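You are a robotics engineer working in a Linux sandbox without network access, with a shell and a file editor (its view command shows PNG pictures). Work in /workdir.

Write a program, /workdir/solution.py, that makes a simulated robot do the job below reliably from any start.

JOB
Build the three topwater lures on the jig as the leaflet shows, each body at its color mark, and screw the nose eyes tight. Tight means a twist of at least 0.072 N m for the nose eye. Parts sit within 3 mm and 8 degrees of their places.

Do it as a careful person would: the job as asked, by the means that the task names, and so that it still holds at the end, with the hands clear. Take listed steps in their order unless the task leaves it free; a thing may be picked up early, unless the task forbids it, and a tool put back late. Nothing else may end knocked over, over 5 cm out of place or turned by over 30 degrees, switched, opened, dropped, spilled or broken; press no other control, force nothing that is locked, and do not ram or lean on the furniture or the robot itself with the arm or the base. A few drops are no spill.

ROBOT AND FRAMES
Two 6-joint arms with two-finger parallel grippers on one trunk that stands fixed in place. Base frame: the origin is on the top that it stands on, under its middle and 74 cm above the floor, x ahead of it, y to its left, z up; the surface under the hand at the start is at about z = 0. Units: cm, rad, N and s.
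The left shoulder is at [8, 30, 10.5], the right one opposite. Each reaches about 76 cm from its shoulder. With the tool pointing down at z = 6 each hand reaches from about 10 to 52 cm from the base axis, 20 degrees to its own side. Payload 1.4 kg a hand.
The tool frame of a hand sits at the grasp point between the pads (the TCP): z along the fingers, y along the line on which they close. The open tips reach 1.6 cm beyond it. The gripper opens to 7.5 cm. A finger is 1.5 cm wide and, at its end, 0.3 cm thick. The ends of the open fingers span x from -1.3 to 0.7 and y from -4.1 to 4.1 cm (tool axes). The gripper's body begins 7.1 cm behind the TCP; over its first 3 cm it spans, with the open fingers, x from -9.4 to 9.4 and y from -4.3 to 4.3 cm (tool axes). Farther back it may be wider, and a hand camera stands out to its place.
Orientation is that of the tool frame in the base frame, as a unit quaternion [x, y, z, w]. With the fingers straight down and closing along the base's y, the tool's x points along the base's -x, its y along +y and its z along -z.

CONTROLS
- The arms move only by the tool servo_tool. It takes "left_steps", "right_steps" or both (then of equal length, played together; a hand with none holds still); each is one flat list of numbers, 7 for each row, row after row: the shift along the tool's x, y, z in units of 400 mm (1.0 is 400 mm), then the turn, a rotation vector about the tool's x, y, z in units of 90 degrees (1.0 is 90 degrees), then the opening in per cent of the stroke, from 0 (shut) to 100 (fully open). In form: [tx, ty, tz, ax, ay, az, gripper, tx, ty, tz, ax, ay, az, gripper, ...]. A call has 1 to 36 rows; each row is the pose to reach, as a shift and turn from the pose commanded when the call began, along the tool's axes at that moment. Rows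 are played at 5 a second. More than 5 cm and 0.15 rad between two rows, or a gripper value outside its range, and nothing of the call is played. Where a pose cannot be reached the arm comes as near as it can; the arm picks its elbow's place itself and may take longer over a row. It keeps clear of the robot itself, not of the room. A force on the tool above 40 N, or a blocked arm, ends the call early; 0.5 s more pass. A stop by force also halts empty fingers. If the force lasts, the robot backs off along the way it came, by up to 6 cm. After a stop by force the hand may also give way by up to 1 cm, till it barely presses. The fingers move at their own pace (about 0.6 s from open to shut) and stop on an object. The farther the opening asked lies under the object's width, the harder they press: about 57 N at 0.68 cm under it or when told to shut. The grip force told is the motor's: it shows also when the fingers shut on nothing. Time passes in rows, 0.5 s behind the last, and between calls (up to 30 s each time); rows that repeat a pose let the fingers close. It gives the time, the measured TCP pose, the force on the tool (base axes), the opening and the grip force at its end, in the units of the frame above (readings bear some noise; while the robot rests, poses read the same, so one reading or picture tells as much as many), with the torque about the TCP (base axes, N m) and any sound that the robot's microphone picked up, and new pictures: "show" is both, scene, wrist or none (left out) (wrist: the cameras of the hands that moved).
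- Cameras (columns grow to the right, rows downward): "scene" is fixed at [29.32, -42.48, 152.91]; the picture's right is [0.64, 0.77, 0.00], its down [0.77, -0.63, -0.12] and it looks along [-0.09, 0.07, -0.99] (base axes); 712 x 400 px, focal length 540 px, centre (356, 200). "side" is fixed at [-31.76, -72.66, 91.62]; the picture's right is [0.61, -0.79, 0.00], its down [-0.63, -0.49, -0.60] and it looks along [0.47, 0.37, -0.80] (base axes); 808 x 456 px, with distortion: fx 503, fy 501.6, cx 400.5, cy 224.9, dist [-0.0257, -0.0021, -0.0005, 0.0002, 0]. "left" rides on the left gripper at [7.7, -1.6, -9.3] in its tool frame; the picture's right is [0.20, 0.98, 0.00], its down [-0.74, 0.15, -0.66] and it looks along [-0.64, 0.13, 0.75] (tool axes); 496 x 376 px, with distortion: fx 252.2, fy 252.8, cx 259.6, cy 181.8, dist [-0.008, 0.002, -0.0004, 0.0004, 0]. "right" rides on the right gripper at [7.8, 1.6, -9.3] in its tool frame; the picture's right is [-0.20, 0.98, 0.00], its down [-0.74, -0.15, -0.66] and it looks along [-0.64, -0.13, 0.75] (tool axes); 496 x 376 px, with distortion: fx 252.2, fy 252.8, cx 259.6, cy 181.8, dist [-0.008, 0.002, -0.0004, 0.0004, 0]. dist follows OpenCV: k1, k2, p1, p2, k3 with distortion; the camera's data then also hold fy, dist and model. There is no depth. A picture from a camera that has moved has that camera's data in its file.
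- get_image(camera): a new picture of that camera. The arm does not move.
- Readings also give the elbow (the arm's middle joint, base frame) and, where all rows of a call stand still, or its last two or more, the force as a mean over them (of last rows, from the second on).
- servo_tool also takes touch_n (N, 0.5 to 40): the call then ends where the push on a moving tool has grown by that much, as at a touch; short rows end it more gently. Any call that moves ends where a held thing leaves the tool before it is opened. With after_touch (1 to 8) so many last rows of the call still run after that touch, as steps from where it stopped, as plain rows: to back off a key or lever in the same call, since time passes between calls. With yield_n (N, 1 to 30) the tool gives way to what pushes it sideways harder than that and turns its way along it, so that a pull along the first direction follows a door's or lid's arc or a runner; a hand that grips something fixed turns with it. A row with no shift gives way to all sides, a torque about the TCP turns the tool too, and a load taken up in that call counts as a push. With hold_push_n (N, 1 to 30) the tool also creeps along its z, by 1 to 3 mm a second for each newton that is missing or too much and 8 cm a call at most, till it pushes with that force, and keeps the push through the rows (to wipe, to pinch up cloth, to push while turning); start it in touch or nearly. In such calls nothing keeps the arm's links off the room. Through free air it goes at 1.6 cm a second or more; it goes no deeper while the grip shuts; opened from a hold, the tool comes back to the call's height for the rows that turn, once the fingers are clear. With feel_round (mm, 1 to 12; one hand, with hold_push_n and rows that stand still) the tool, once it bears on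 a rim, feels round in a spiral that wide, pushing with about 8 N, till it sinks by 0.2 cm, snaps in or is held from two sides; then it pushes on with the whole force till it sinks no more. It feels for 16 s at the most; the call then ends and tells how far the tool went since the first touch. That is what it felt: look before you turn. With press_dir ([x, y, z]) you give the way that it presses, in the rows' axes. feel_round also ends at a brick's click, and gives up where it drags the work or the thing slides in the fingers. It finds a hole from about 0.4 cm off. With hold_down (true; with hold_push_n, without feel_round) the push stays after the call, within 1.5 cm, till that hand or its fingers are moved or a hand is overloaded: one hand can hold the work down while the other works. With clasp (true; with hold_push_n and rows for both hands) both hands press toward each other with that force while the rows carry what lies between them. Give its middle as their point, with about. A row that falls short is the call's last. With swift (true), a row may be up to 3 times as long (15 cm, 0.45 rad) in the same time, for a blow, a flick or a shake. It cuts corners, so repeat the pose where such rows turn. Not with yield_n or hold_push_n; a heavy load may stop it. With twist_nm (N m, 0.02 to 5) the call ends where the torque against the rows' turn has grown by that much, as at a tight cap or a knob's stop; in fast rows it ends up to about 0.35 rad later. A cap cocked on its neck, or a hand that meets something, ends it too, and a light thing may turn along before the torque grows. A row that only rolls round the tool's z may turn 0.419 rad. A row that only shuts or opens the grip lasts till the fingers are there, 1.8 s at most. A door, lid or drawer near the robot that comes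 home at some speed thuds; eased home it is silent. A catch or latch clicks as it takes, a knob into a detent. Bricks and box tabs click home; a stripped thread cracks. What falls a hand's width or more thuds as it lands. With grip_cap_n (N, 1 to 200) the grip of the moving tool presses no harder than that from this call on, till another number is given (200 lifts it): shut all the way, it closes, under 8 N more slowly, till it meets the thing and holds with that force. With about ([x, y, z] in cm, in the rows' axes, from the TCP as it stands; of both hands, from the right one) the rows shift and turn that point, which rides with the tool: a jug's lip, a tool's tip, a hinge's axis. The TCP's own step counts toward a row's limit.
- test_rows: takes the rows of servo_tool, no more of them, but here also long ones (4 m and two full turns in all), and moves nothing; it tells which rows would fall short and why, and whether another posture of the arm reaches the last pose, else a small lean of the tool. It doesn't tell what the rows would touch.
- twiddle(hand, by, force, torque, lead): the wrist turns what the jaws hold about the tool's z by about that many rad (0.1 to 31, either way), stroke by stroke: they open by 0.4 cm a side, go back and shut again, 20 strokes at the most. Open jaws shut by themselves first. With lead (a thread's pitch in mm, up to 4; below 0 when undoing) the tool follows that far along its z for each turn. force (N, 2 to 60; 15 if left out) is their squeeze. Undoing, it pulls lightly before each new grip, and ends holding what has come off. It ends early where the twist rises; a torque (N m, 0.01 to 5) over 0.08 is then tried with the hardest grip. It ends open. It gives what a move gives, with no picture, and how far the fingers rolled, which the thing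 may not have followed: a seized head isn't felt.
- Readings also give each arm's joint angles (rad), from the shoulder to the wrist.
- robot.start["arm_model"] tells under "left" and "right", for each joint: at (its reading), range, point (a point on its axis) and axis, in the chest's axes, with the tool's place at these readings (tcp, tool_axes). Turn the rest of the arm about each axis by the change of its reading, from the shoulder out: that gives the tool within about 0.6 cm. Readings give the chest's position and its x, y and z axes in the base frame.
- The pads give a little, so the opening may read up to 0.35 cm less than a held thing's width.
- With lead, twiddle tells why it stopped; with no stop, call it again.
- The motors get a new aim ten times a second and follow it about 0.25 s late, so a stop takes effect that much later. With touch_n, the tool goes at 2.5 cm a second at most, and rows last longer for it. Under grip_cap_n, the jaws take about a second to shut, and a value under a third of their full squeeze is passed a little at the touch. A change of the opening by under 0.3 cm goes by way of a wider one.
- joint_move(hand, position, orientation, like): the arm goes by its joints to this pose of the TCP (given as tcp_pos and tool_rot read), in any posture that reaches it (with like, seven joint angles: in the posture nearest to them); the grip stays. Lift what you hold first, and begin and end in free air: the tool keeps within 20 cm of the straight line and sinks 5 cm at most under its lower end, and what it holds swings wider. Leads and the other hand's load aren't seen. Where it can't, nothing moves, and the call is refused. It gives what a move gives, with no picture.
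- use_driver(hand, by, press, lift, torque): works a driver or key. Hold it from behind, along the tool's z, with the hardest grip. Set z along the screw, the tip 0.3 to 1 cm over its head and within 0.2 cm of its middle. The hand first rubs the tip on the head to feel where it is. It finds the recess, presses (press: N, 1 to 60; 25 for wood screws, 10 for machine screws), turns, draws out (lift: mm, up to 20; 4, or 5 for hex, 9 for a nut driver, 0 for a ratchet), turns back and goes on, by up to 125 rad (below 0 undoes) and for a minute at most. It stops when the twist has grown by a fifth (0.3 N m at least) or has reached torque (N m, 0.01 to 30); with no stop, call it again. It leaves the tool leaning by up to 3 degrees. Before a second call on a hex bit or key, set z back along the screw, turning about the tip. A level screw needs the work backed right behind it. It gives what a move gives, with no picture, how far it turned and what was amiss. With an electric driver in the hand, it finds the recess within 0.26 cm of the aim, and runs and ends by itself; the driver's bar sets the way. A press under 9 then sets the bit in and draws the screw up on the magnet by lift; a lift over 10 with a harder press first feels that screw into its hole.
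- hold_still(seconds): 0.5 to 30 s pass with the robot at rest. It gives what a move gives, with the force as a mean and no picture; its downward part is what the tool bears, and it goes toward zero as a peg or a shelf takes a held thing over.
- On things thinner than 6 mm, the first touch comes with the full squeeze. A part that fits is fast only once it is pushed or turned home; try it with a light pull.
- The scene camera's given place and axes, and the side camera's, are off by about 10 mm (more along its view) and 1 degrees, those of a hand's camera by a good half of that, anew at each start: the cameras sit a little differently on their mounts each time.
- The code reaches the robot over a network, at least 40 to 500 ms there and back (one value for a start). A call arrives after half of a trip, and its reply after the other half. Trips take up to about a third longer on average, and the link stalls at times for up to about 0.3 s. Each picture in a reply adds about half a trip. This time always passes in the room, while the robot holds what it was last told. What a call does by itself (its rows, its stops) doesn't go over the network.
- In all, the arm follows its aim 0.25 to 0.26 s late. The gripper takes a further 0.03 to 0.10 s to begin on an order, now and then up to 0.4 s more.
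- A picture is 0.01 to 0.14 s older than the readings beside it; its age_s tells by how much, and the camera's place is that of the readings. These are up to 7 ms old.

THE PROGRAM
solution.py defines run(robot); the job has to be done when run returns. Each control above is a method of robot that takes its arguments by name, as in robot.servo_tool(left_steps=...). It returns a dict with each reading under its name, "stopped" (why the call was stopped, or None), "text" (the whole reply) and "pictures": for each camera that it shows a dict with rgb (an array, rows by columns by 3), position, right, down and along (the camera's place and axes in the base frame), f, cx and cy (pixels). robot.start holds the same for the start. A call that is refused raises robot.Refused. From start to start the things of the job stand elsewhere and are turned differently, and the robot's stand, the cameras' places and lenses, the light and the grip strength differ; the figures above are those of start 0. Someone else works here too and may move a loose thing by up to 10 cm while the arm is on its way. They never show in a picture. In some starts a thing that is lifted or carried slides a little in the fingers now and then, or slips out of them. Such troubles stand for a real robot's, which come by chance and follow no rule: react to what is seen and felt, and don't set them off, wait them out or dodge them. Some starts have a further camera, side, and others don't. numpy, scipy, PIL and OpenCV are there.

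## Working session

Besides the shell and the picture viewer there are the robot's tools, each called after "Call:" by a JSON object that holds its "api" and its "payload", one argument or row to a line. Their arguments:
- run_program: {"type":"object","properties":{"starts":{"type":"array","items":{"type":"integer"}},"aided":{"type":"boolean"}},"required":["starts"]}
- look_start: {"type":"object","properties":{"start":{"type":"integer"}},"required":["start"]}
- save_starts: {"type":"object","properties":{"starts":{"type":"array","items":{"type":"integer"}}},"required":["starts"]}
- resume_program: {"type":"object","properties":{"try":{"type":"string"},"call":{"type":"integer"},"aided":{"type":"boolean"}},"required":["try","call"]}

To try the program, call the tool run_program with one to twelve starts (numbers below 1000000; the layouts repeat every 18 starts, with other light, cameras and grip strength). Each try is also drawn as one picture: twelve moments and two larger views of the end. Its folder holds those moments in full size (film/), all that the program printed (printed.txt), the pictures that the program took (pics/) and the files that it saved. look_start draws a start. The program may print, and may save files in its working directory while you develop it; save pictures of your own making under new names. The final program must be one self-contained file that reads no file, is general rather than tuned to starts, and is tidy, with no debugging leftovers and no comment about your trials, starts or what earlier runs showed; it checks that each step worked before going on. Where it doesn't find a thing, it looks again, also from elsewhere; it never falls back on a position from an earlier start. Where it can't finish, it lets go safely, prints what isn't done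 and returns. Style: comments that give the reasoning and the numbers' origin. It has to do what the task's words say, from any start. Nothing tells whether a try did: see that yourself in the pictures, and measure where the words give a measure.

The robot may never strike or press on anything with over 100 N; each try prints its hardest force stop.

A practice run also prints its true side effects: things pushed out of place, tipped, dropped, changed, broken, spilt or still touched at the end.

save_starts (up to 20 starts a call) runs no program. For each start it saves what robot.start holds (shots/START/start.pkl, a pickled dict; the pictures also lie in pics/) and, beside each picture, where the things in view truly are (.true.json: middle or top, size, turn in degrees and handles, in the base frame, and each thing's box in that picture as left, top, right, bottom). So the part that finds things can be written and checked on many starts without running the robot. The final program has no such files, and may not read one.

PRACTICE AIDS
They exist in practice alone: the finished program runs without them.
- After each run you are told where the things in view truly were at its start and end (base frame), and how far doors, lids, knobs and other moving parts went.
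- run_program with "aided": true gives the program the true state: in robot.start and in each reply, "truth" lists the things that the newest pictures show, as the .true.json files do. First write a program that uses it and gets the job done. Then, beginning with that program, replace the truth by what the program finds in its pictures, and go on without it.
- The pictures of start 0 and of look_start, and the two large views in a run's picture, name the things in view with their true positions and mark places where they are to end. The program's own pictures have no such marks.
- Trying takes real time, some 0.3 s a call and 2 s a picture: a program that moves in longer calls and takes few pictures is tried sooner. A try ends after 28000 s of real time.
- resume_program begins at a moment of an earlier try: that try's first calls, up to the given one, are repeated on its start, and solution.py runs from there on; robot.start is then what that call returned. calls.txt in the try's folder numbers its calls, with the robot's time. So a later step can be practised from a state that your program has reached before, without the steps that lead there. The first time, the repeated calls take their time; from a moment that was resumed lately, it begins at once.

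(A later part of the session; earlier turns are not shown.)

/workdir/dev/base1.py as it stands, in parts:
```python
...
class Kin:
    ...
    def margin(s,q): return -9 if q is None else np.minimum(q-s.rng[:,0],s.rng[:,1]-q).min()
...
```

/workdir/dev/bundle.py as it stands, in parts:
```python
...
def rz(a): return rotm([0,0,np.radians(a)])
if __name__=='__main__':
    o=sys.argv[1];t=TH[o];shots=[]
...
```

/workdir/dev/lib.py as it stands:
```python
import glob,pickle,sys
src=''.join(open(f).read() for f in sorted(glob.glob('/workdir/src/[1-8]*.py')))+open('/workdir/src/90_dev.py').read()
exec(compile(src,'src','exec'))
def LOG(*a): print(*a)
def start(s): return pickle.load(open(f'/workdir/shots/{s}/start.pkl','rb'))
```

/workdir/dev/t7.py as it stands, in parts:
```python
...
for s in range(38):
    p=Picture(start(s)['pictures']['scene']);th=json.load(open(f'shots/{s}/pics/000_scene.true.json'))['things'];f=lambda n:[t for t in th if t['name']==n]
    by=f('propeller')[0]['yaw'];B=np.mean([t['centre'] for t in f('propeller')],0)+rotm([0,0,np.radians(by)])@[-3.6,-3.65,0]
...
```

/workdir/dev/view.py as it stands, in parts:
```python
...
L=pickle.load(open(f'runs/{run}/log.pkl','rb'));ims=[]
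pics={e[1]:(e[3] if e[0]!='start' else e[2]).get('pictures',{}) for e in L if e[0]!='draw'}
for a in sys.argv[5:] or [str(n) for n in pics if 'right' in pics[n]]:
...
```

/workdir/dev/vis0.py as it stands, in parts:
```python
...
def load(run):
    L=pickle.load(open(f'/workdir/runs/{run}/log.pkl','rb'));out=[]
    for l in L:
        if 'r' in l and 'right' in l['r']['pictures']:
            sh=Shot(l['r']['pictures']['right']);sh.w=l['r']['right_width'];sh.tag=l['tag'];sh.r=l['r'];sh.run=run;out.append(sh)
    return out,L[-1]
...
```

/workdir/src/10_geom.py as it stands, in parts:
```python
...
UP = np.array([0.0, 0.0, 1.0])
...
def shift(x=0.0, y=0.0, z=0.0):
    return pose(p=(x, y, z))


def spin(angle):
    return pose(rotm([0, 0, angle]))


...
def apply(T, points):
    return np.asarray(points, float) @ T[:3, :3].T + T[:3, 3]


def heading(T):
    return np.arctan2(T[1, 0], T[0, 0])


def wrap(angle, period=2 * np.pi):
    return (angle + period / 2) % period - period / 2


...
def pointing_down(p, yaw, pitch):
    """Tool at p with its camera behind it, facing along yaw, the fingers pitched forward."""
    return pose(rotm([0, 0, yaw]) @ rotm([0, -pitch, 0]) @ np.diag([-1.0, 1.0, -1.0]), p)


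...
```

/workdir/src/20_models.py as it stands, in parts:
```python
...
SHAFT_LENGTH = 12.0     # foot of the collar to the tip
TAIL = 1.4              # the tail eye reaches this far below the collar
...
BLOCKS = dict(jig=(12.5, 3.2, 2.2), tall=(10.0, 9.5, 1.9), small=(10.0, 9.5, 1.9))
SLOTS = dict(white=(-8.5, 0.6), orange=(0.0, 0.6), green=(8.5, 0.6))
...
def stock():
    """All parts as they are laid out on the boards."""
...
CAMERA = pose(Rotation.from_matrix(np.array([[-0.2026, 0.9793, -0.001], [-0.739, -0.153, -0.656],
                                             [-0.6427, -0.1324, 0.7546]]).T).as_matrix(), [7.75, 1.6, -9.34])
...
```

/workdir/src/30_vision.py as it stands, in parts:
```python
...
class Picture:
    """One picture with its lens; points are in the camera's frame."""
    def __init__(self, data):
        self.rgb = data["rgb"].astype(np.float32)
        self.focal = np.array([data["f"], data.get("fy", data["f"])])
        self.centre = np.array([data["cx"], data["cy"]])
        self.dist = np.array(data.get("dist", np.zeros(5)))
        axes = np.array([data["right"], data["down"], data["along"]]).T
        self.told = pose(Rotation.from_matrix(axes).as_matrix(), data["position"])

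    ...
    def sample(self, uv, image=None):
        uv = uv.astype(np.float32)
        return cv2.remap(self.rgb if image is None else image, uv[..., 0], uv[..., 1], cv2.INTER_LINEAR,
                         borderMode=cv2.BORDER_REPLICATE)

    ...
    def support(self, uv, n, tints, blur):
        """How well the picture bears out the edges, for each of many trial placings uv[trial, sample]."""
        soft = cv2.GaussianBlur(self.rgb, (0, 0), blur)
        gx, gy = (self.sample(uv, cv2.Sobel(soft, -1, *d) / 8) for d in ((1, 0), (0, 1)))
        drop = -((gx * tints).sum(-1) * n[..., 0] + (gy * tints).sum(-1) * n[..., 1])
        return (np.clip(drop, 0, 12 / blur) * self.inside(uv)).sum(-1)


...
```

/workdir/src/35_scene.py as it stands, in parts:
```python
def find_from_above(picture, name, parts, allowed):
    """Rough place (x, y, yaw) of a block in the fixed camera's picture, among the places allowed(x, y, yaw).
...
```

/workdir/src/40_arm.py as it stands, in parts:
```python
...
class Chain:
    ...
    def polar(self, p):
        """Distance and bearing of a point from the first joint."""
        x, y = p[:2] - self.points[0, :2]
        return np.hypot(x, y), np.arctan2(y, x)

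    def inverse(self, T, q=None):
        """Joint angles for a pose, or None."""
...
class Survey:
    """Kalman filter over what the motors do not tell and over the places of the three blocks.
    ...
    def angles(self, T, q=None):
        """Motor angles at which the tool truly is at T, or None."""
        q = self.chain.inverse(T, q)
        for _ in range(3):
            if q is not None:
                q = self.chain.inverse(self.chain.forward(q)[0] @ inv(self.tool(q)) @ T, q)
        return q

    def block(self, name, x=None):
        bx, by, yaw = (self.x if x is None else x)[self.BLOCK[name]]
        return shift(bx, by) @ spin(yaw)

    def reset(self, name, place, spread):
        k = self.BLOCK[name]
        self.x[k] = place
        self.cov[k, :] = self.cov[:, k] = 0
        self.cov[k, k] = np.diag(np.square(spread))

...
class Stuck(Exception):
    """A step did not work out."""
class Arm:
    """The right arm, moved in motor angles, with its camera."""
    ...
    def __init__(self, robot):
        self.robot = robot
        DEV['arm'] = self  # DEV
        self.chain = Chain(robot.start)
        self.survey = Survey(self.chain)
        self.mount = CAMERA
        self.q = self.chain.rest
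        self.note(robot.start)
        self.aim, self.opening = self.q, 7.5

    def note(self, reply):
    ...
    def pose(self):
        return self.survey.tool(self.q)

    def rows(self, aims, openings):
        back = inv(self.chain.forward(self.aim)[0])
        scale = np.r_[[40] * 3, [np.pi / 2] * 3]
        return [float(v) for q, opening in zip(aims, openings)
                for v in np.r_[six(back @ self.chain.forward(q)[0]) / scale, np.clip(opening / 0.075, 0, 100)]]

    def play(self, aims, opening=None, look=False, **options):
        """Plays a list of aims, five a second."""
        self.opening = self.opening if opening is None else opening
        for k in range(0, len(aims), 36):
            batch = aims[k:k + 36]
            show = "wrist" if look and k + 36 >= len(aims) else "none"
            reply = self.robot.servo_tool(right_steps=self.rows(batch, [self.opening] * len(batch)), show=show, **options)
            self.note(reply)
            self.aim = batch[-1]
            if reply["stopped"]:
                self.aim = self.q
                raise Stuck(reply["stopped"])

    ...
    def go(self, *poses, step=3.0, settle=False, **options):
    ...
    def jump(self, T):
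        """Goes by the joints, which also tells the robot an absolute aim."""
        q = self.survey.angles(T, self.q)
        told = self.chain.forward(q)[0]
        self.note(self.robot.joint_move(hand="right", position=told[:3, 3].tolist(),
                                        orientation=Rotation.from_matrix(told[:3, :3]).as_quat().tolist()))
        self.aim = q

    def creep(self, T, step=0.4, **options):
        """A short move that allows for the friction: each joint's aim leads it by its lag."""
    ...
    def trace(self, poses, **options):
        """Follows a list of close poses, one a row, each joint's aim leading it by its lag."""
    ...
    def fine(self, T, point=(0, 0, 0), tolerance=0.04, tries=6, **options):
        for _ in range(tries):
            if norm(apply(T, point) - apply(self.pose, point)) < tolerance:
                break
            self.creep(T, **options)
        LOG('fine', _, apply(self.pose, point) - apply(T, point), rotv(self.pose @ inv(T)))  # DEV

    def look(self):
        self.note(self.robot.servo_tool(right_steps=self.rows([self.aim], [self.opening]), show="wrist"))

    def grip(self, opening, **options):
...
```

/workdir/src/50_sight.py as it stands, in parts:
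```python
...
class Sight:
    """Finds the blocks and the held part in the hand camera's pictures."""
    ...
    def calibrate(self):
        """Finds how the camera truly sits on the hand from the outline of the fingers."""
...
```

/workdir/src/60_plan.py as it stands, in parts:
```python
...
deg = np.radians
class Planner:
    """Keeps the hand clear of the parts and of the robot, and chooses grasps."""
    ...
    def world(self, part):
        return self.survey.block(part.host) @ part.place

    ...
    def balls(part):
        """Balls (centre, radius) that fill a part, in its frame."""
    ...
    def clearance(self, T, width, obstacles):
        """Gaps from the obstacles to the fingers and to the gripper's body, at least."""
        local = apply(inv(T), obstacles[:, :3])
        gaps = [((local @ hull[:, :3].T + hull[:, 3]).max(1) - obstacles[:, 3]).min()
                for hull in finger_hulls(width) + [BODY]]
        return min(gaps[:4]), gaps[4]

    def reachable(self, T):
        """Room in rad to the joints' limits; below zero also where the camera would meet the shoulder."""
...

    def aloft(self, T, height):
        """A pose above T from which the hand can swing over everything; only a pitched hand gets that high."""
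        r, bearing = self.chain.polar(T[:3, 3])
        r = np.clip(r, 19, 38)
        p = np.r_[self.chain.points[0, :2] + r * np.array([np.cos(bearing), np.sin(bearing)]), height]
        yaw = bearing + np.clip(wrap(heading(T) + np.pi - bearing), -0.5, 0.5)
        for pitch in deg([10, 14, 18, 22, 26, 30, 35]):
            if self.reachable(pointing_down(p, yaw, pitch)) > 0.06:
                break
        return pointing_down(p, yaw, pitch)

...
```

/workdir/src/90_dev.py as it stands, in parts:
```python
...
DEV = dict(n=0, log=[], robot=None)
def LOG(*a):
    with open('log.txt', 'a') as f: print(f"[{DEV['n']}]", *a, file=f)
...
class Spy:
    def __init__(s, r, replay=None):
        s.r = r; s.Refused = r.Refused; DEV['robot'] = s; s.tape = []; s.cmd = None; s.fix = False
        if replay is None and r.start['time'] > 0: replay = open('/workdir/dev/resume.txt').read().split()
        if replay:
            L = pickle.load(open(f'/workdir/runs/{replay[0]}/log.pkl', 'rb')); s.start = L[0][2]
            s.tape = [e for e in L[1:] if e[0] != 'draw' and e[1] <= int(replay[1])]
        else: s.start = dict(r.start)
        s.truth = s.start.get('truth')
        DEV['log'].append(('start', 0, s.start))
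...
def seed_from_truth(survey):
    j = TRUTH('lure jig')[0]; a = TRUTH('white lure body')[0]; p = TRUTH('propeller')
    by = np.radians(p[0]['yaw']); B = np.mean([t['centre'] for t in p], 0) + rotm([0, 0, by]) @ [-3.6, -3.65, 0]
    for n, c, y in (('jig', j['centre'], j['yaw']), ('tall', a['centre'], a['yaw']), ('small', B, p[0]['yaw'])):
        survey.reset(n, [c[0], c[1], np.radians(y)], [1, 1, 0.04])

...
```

```bash
cd /workdir
python3 - <<'E'
s=open('src/30_vision.py').read()
s=s.replace('''        soft = cv2.GaussianBlur(self.rgb, (0, 0), blur)
        gx, gy = (self.sample(uv, cv2.Sobel(soft, -1, *d) / 8) for d in ((1, 0), (0, 1)))
''','''        if blur not in self.gradients:
            soft = cv2.GaussianBlur(self.rgb, (0, 0), blur)
            self.gradients[blur] = [cv2.Sobel(soft, -1, *d) / 8 for d in ((1, 0), (0, 1))]
        gx, gy = (self.sample(uv, g) for g in self.gradients[blur])
''').replace('''        self.focal =''','''        self.gradients = {}
        self.focal =''')
open('src/30_vision.py','w').write(s)
s=open('src/40_arm.py').read()
s=s.replace('''            if reply["stopped"]:
                self.aim = self.q
''','''            if reply["stopped"] or "out of reach" in reply["text"]:
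                self.aim, self.lost = self.q, True
''').replace('raise Stuck(reply["stopped"])','raise Stuck(reply["stopped"] or "the arm fell short")')
s=s.replace("self.aim, self.opening = self.q, 7.5","self.aim, self.opening, self.lost = self.q, 7.5, True")
s=s.replace("        self.aim = q\n","        self.aim, self.lost = q, False\n")
s=s.replace('''        self.note(self.robot.servo_tool(right_steps=self.rows([self.aim], [self.opening]), show="wrist"))
''','''        self.picture = Picture(self.robot.get_image(camera="right")["pictures"]["right"])
        self.q = self.chain.inverse(self.picture.told @ inv(CAMERA), self.q)
''')
open('src/40_arm.py','w').write(s)
s=open('src/60_plan.py').read()
a=s.index("    def aloft")
s=s[:a]+'''    def margin(self, T, width, obstacles):
        """How comfortable a pose is: 1 is enough, below 0 it is out of reach or touches something."""
        fingers, body = self.clearance(T, width, obstacles)
        gaps = min(fingers / 0.8, body / 1.0)
        return gaps if gaps < 0 else min(gaps, self.reachable(T) / 0.05)

    def at(self, r, bearing, z, yaw):
        """The least pitched pose at this place that is well in reach; only a pitched hand gets high or far."""
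        p = np.r_[self.chain.points[0, :2] + r * np.array([np.cos(bearing), np.sin(bearing)]), z]
        for pitch in deg([0, 5, 10, 14, 18, 22, 26, 30, 35]):
            if self.reachable(pointing_down(p, yaw, pitch)) > 0.05:
                return pointing_down(p, yaw, pitch)
        return None

    def way_up(self, T, height):
        """Poses that lead from T straight up and then in to where the hand can swing round at that height."""
        way = []
        for z in np.arange(height, T[2, 3] + 0.5, -1.0):
            if self.reachable(shift(z=z - T[2, 3]) @ T) > 0.03:
                way.append(shift(z=z - T[2, 3]) @ T)
                break
        r, bearing = self.chain.polar(T[:3, 3])
        yaw = bearing + np.clip(wrap(heading(T) + np.pi - bearing), -0.5, 0.5)
        for radius in np.arange(max(r, 17), 16, -3):
            above = self.at(radius, bearing, height, yaw)
            if above is not None:
                way.append(above)
                break
        # Tall things such as the leaflet stand beyond the work, so the hand swings within 28 cm.
        return way + ([self.at(28, bearing, height, yaw)] if r > 30 else [])

    def travel(self, T, **options):
        """Goes to T over all the parts; both ends must be free above."""
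        arm = self.arm
        hang = max([1.6] + [norm(apply(p.place, self.balls(p)[0, :3])) for p in self.parts if p.host == "hand"])
        tops = [self.world(p)[2, 3] + p.height for p in self.parts if p.host in BLOCKS]
        height = max(tops) + hang + 1.5
        up, down = self.way_up(arm.pose, height), self.way_up(T, height)
        qa, qb = self.survey.angles(up[-1]), self.survey.angles(down[-1])
        n = int(np.abs(qb - qa).max() / 0.3) + 1
        arm.go(*up, *[self.survey.tool(qa + (qb - qa) * i / n) for i in range(1, n)], *down[::-1], T, **options)

    def grasp(self, part, goal, style):
        """Chooses how to take a part so that it can also be put on at goal, the pose of its foot.

        Returns the tool's pose in the part's frame and the turn about the part's axis at the goal.
        """
        here, obstacles = self.world(part), self.obstacles(skip=[part])
        best = (-9, None, None)

        def yaws(T, turns):
            return [a for a in turns if abs(wrap(heading(T) + a - self.chain.polar(T[:3, 3])[1])) < 1.75]

        def rate(T, grip, lifts):
            tools = [shift(z=z) @ T @ grip for z in lifts]
            aside = abs(wrap(heading(tools[0]) + np.pi - self.chain.polar(T[:3, 3])[1]))
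            return min(1, *(self.margin(tool, style.opening, obstacles) for tool in tools)) - 0.1 * aside

        circle = deg(np.arange(0, 360, 10))
        for pitch in deg(style.pitches):
            grips = {a: pointing_down(UP * style.height, a, pitch) for a in circle}
            taking = {a: rate(here, grips[a], (0, style.lift)) for a in yaws(here, circle)
                      if style.sides is None or np.abs(wrap(a - deg(style.sides), np.pi)).min() < 0.01}
            if max(taking.values(), default=-1) < 0:
                continue
            putting = {b: rate(goal, grips[b], style.travel) for b in yaws(goal, circle)}
            for a, first in taking.items():
                for b, second in putting.items():
                    if part.kind == "shaft" and abs(wrap(b - a, np.pi)) > 0.01:     # the tail eye must meet the slot
                        continue
                    score = min(first, second) + 0.2 * max(first, second) - 0.5 * pitch
                    if score > best[0]:
                        best = (score, grips[a], b - a)
            if best[0] > 0.8:
                break
        LOG("grasp", part.kind, part.tint, round(best[0], 2), best[1] is not None and np.degrees([np.arccos(-best[1][2, 2]), wrap(heading(here @ best[1]) + np.pi), wrap(heading(goal @ best[1]) + best[2] + np.pi)]).round())  # DEV
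        if best[0] < -0.1:
            raise Stuck(f"no way to take the {part.kind}")
        return best[1:]

'''
open('src/60_plan.py','w').write(s)
E
cat > src/70_job.py <<'E'

# ---------------------------------------------------------------- the job

JIG_TOP = BLOCKS["jig"][2]
TIP = JIG_TOP + SHAFT_LENGTH

# The leaflet's steps 2 to 8: kind of part, its colour if it matters, and the mark that it goes to.
MARKS = ("green", "orange", "white")
STEPS = ([("shaft", None, m) for m in MARKS] + [("propeller", None, m) for m in MARKS] +
         [("bead", None, m) for m in MARKS] + [("body", m, m) for m in MARKS] + [("propeller", None, "orange")] +
         [("head", c, m) for c, m in zip(("yellow", "black", "red"), MARKS)] + [("eye", None, m) for m in MARKS])


class Style:
    """How a kind of part is held.

    height: of the TCP over the part's foot; the fingertips reach 1.55 cm lower. lift: how far it is drawn
    straight up off its pin. travel: the heights over the goal that the hand must be able to take.
    sides: the hand's yaws to the part, in degrees, where not all will do.
    """

    def __init__(self, part):
        self.pitches, self.sides, self.lift, self.travel = (10, 15, 20, 25, 30, 35), None, 3.5, (1.5, -2.5)
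        self.height, self.opening, self.force = dict(
            shaft=(6.2, 2.4, 25), propeller=(1.05, 2.6, 25), bead=(1.05, 2.8, 25),
            body=(part.height - 1.3, 4.2, 25), head=(1.85, 4.2, 25), eye=(1.75, 2.8, 20))[part.kind]
        if part.kind == "shaft":
            self.lift, self.travel = 8.0, (0, 8.0)
        if part.kind == "propeller":
            self.sides = (0,)
        if part.kind == "eye":
            self.pitches, self.lift, self.travel = (0, 3, 6, 10), 2.0, (0.4, -1)


class Job:
    def __init__(self, robot):
        self.robot = robot
        self.parts = stock()
        self.arm = Arm(robot)
        self.survey, self.chain = self.arm.survey, self.arm.chain
        self.sight, self.plan = Sight(self.arm, self.parts), Planner(self.arm, self.parts)
        self.stacks = {mark: [] for mark in SLOTS}
        self.bias, self.known = None, []

    # ---- finding the blocks

    def view(self, name):
        """Looks at a whole block with the hand camera."""
        r, bearing = self.chain.polar(self.survey.block(name)[:3, 3])
        T = self.plan.at(np.clip(r - 7, 16, 45), bearing, 15.5 if name == "jig" else 17, bearing)
        self.plan.travel(T, look=True)
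        return self.sight.block(name)

    def survey_table(self):
        arm, rough = self.arm, {}
        self.sight.calibrate()
        picture = Picture(self.robot.start["pictures"]["scene"])
        for name in ("tall", "small", "jig"):
            rough[name] = find_from_above(picture, name, self.parts, lambda x, y, yaw: np.all(
                [x == x] + [np.hypot(x - p[0], y - p[1]) > 12 for p in rough.values()], 0))
            self.survey.reset(name, rough[name], [1.7, 1.7, 0.04])
        r, bearing = self.chain.polar(arm.pose[:3, 3])
        arm.jump(self.plan.at(r - 3, bearing, 17, bearing))
        for name in ("jig", "small", "tall"):
            if not self.view(name):
                raise Stuck("not found")
            if name == "jig":
                bias = self.survey.x[Survey.BLOCK[name]] - rough[name]
                for other in ("small", "tall"):
                    self.survey.reset(other, rough[other] + bias * [1, 1, 0], [1, 1, 0.04])

    def see(self, name):
        if not self.sight.block(name):
            raise Stuck(f"lost sight of the {name}")

    # ---- taking a part

    def take(self, part, grip, style):
        arm, host = self.arm, part.host

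        def tool(z):
            return shift(z=z) @ self.plan.world(part) @ grip

        # The open fingers pass down beside a shaft; other parts are looked at from just above.
        hover = 1.0 if part.kind == "shaft" else min(part.height - style.height + 2.3, style.lift)
        self.plan.travel(self.plan.way_up(tool(hover), tool(hover + (8 if part.kind == "shaft" else 4))[2, 3])[0], opening=style.opening, look=True)
        self.see(host)
        arm.go(tool(hover), settle=True, look=True)
        self.see(host)
        arm.creep(tool(0.3), step=0.8)
        arm.creep(tool(0))
        arm.fine(tool(0), tolerance=0.1, tries=3)
        arm.grip(0, grip_cap_n=style.force)
        arm.look()
        self.see(host)
        part.place, part.host = inv(arm.pose) @ self.plan.world(part), "hand"
        HELD(self, part, "gripped")  # DEV
        arm.creep(shift(z=2.0) @ arm.pose, step=0.6, look=True)
        HELD(self, part, "lifted")  # DEV

    # ---- putting it on

    def site(self, mark, z):
        return self.survey.block("jig") @ shift(*SLOTS[mark], z)

    def foot(self, part, mark):
        """Where the held part's foot is, from the slot of a mark."""
        return (inv(self.site(mark, 0)) @ self.arm.pose @ part.place)[:3, 3]

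    def leave(self, part, mark, z, opening, turn=0.0):
        self.arm.grip(opening)
        part.host, part.place = "jig", shift(*SLOTS[mark], z) @ spin(turn)
        self.stacks[mark].append(part)

    def insert(self, part, mark, turn, style):
        arm = self.arm

        def tool(z, twist=0.0):
            return self.site(mark, JIG_TOP + z) @ spin(turn + twist) @ inv(part.place)

        self.plan.travel(tool(5), look=True)
        self.see("jig")
        HELD(self, part, "carried")  # DEV
        for attempt in range(8):
            arm.go(tool(TAIL + 0.7), settle=True, look=True)
            self.see("jig")
            arm.creep(tool(TAIL + 0.25))
            arm.fine(tool(TAIL + 0.2), part.place[:3, 3], 0.05, 4)
            arm.creep(tool(TAIL - 0.4))
            LOG("poke", self.foot(part, mark))  # DEV
            if self.foot(part, mark)[2] > JIG_TOP + TAIL - 0.25:
                arm.trace([tool(TAIL - 0.5, deg(15) * np.sin(i * np.pi / 8)) for i in range(17)])
                LOG("twist", self.foot(part, mark))  # DEV
            if self.foot(part, mark)[2] < JIG_TOP + TAIL - 0.25:
                break
        else:
            raise Stuck("the shaft does not enter its slot")
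        arm.creep(tool(-0.3))
        LOG("home", self.foot(part, mark))  # DEV
        self.leave(part, mark, JIG_TOP, style.opening)

    def lower_onto_tip(self, part, mark, tool, depth, offset=(0, 0)):
        """Lets the part down over the shaft's tip in short steps. Tells whether it got depth below it."""
        arm = self.arm
        for z in np.arange(0.6, -depth - 0.01, -0.3):
            arm.creep(shift(*offset) @ tool(TIP + z))
            if abs(z - 0.3) < 0.01:
                arm.fine(shift(*offset) @ tool(TIP + z), part.place[:3, 3], 0.07, 4)
            LOG("  down", round(z, 1), self.foot(part, mark), arm.reply["right_force"])  # DEV
            if self.foot(part, mark)[2] > TIP + z + 0.4:
                return False
        return True

    def thread(self, part, mark, turn, style):
        arm = self.arm

        def tool(z, more=0.0):
            return self.site(mark, z) @ spin(turn + more) @ inv(part.place)

        self.plan.travel(tool(TIP + style.travel[0]), settle=part.kind != "eye", look=True)
        self.see("jig")
        HELD(self, part, "carried")  # DEV
        PROBE(self, part, mark, tool)  # DEV
        if part.kind == "eye":
            return self.screw(part, mark, tool, style)
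        if not self.lower_onto_tip(part, mark, tool, 0.9):
            raise Stuck("missed")
        arm.look()  # DEV
        HELD(self, part, "threaded")  # DEV
        seat = JIG_TOP + sum(p.shape.height for p in self.stacks[mark])
        # Blades and painted eyes are turned as the leaflet's top view shows them, once the shaft guides the part.
        obstacles = self.plan.obstacles(skip=self.stacks[mark])
        more, low = 0.0, TIP - 2.0
        if part.kind in ("propeller", "head"):
            for option in sorted(wrap(-turn, np.pi) + np.array([-np.pi, 0, np.pi]), key=abs):
                if all(self.plan.margin(tool(low - 1, option * f), style.opening, obstacles) > 0.3 for f in (0.5, 1)):
                    more = option
                    break
        # It is led down till the tip nears the gripper's body, and slides the rest of the way.
        for z in np.arange(low, max(seat + 0.1, TIP - 6.0 - style.height), -0.4):
            if self.plan.margin(tool(z, more), style.opening, obstacles) < 0.6:
                break
            low = z
        LOG("turn", np.degrees([turn, more]), low, seat)  # DEV
        middle = max(low, TIP - 3.0)
        arm.creep(tool(middle), step=0.7)
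        if more:
            arm.trace([tool(middle, a) for a in np.linspace(0, more, int(abs(more) / 0.1) + 2)])
        arm.creep(tool(low, more), step=1.0, look=True)
        HELD(self, part, "low")  # DEV
        self.leave(part, mark, seat, style.opening, turn + more)

    def screw(self, part, mark, tool, style):
        pass

    def step(self, kind, colour, mark):
        free = [p for p in self.parts if p.kind == kind and p.host in ("tall", "small") and colour in (None, p.tint)]
        part = min(free, key=lambda p: self.chain.polar(self.plan.world(p)[:3, 3])[0])
        style = Style(part)
        grip, turn = self.plan.grasp(part, self.site(mark, JIG_TOP if kind == "shaft" else TIP), style)
        self.take(part, grip, style)
        (self.insert if kind == "shaft" else self.thread)(part, mark, turn, style)

E
cat >> src/90_dev.py <<'E'
NAME = dict(shaft='shaft', propeller='propeller', bead='bead', body='body', head='head', eye='nose')
def near(name, p):
    c = [t for t in DEV['robot'].truth or [] if name in t['name']]
    return min(c, key=lambda t: norm(np.array(t['centre']) - p)) if c else None
def HELD(job, part, tag):
    """predicted centre vs truth, both relative to the jig (or the board at the pick)"""
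    mid = 5.3 if part.kind == 'shaft' else part.height / 2
    P = apply(job.arm.pose @ part.place, [0, 0, mid]); j = near('jig', P)
    if j and tag not in ('gripped', 'lifted'): P = apply(shift(*j['centre'][:2]) @ spin(np.radians(j['yaw'])) @ inv(job.survey.block('jig')), P)
    t = near(NAME[part.kind], P)
    LOG('held', tag, part.kind, 'w', job.arm.width, t and ((np.array(t['centre']) - P).round(2), 'yaw', round(wrap(t['yaw'] - np.degrees(heading(job.arm.pose @ part.place)), 180)), 'tilt', t['tilt']))
    DEV['log'].append(('held', DEV['n'], tag, part.kind, part.tint, part.height, part.place.copy(), job.arm.mount, job.arm.width, job.arm.pose, job.survey.block('jig')))
def PROBE(*a): pass
E
sed -i "s/e\[0\] != 'draw' and/e[0] not in ('draw', 'held') and/" src/90_dev.py; sed -i "s/if e\[0\]!='draw'}/if e[0] not in('draw','held')}/" dev/view.py
cat > dev/t8.py <<'E'
from lib import *
import lib,json
class R: pass
def setup(s):
    r=R();r.start=start(s);job=Job(r)
    th=json.load(open(f'shots/{s}/pics/000_scene.true.json'))['things'];r.truth=th;DEV['robot']=r;seed_from_truth(job.survey);return job
if __name__=='__main__':
  for s in map(int,sys.argv[1:]):
    job=setup(s);out=[];lib.LOG=lambda *a:out.append(f'{a[1][:2]} {a[3]} {a[4] is not False and a[4].astype(int).tolist()}'.replace(', ',','));t=time.time()
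    for kind,colour,mark in STEPS:
        free=[p for p in job.parts if p.kind==kind and p.host in("tall","small") and colour in(None,p.tint)]
        part=min(free,key=lambda p:job.chain.polar(job.plan.world(p)[:3,3])[0])
        try: job.plan.grasp(part,job.site(mark,JIG_TOP if kind=='shaft' else TIP),Style(part))
        except Stuck: pass
        part.host,part.place='jig',shift(*SLOTS[mark],JIG_TOP+sum(p.shape.height for p in job.stacks[mark]));job.stacks[mark].append(part)
    print(s,round(time.time()-t),' | '.join(o for o in out if float(o.split()[1])<0.85 or s==0))
E
(python3 dev/t8.py 0 1 2 3 4 5 6 7 8 > /tmp/a.txt &  python3 dev/t8.py 9 10 11 12 13 14 15 16 17 > /tmp/b.txt; wait); cat /tmp/a.txt /tmp/b.txt
```

```text
0 25 sh 1.02 [10,81,-80] | sh 1.02 [10,1,20] | sh 1.05 [10,21,40] | pr 1.07 [10,-95,-40] | pr 1.05 [10,-95,-20] | pr 1.07 [10,-95,10] | be 1.11 [10,-75,-40] | be 1.1 [10,-75,-20] | be 1.11 [10,-85,10] | bo 1.11 [10,61,-40] | bo 1.11 [10,51,-20] | bo 1.06 [15,51,10] | pr 0.82 [10,-95,-20] | he 1.05 [10,71,-40] | he 1.11 [10,71,-20] | he 1.04 [10,71,10] | ey 0.62 [0,-65,-40] | ey 0.62 [0,-65,-20] | ey 0.62 [0,-55,10]
1 27 pr 0.66 [15,-71,-20] | ey 0.62 [0,-51,-40] | ey 0.62 [0,-51,-20] | ey 0.62 [0,-41,10]
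2 23 pr 0.82 [10,-95,-20] | ey 0.62 [0,-65,-40] | ey 0.62 [0,-75,-20] | ey 0.62 [0,-55,10]
3 24 pr 0.47 [20,-99,-20] | ey 0.62 [0,-69,-40] | ey 0.61 [0,-69,-20] | ey 0.62 [0,-39,10]
4 28 pr 0.46 [20,-118,-20] | ey 0.61 [0,-88,-40] | ey 0.61 [0,-88,-20] | ey 0.61 [0,-18,10]
5 21 pr 0.81 [10,-121,-20] | ey 0.62 [0,-91,-40] | ey 0.61 [0,-91,-20] | ey 0.62 [0,-61,10]
6 21 pr 0.62 [15,-108,-20] | ey 0.61 [0,-78,-40] | ey 0.61 [0,-78,-20] | ey 0.62 [0,-48,10]
7 23 pr 0.82 [10,-79,-20] | ey 0.62 [0,-69,-40] | ey 0.62 [0,-49,-20] | ey 0.62 [0,-39,10]
8 26 pr 0.48 [20,-72,-10] | ey 0.62 [0,-62,-30] | ey 0.62 [0,-52,-10] | ey 0.62 [0,-42,10]
9 26 pr 0.81 [10,-110,-20] | ey 0.61 [0,-110,-40] | ey 0.61 [0,-80,-20] | ey 0.62 [0,-50,10]
10 25 pr 0.47 [20,-100,-20] | ey 0.62 [0,-70,-40] | ey 0.61 [0,-70,-20] | ey 0.62 [0,-40,10]
11 24 pr 0.47 [20,-97,-20] | ey 0.62 [0,-67,-40] | ey 0.62 [0,-67,-20] | ey 0.62 [0,-47,10]
12 28 pr 0.66 [15,-70,-20] | ey 0.62 [0,-50,-40] | ey 0.62 [0,-50,-20] | ey 0.62 [0,-40,10]
13 23 pr 0.82 [10,-84,-10] | ey 0.62 [0,-64,-30] | ey 0.62 [0,-54,-10] | ey 0.62 [0,-44,10]
14 22 pr 0.25 [25,-107,-20] | ey 0.61 [0,-77,-40] | ey 0.61 [0,-77,-20] | ey 0.6 [0,-107,10]
15 25 pr 0.82 [10,-59,-20] | ey 0.62 [0,-59,-40] | ey 0.62 [0,-59,-20] | ey 0.62 [0,-69,10]
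16 54 sh -9 False | pr 0.18 [25,135,-5] | ey 0.6 [0,45,5] | ey 0.61 [0,45,-5] | ey 0.6 [3,45,-15]
17 22 pr 0.82 [10,-56,-20] | ey 0.62 [0,-46,-40] | ey 0.62 [0,-66,-20] | ey 0.62 [0,-76,10]
```

```bash
cd /workdir; ls; ls src dev runs | head -80
```

```text
dev
pics
runs
shots
solution.py
src
start0
dev:
A.txt
B.txt
base0.py
base1.py
build.sh
bundle.py
err_A.pkl
err_B.pkl
err_jig.pkl
exp1.py
exp2.py
exp3.py
fing.pkl
fing.py
kin.py
last.sh
lib.py
mont.py
resume.txt
t1.py
t2.py
t3.py
t4.py
t5.py
t6.py
t7.py
t8.py
view.py
vis0.py
zoom.py

runs:
002_start1
003_start0
004_start0
005_start1
006_start0
006_start13
006_start16
006_start3
008_start0
008_start3
009_start0
010_start0
011_start0
012_start0
013_start0
014_start0
015_start0

src:
10_geom.py
20_models.py
30_vision.py
35_scene.py
40_arm.py
50_sight.py
60_plan.py
70_job.py
90_dev.py
```

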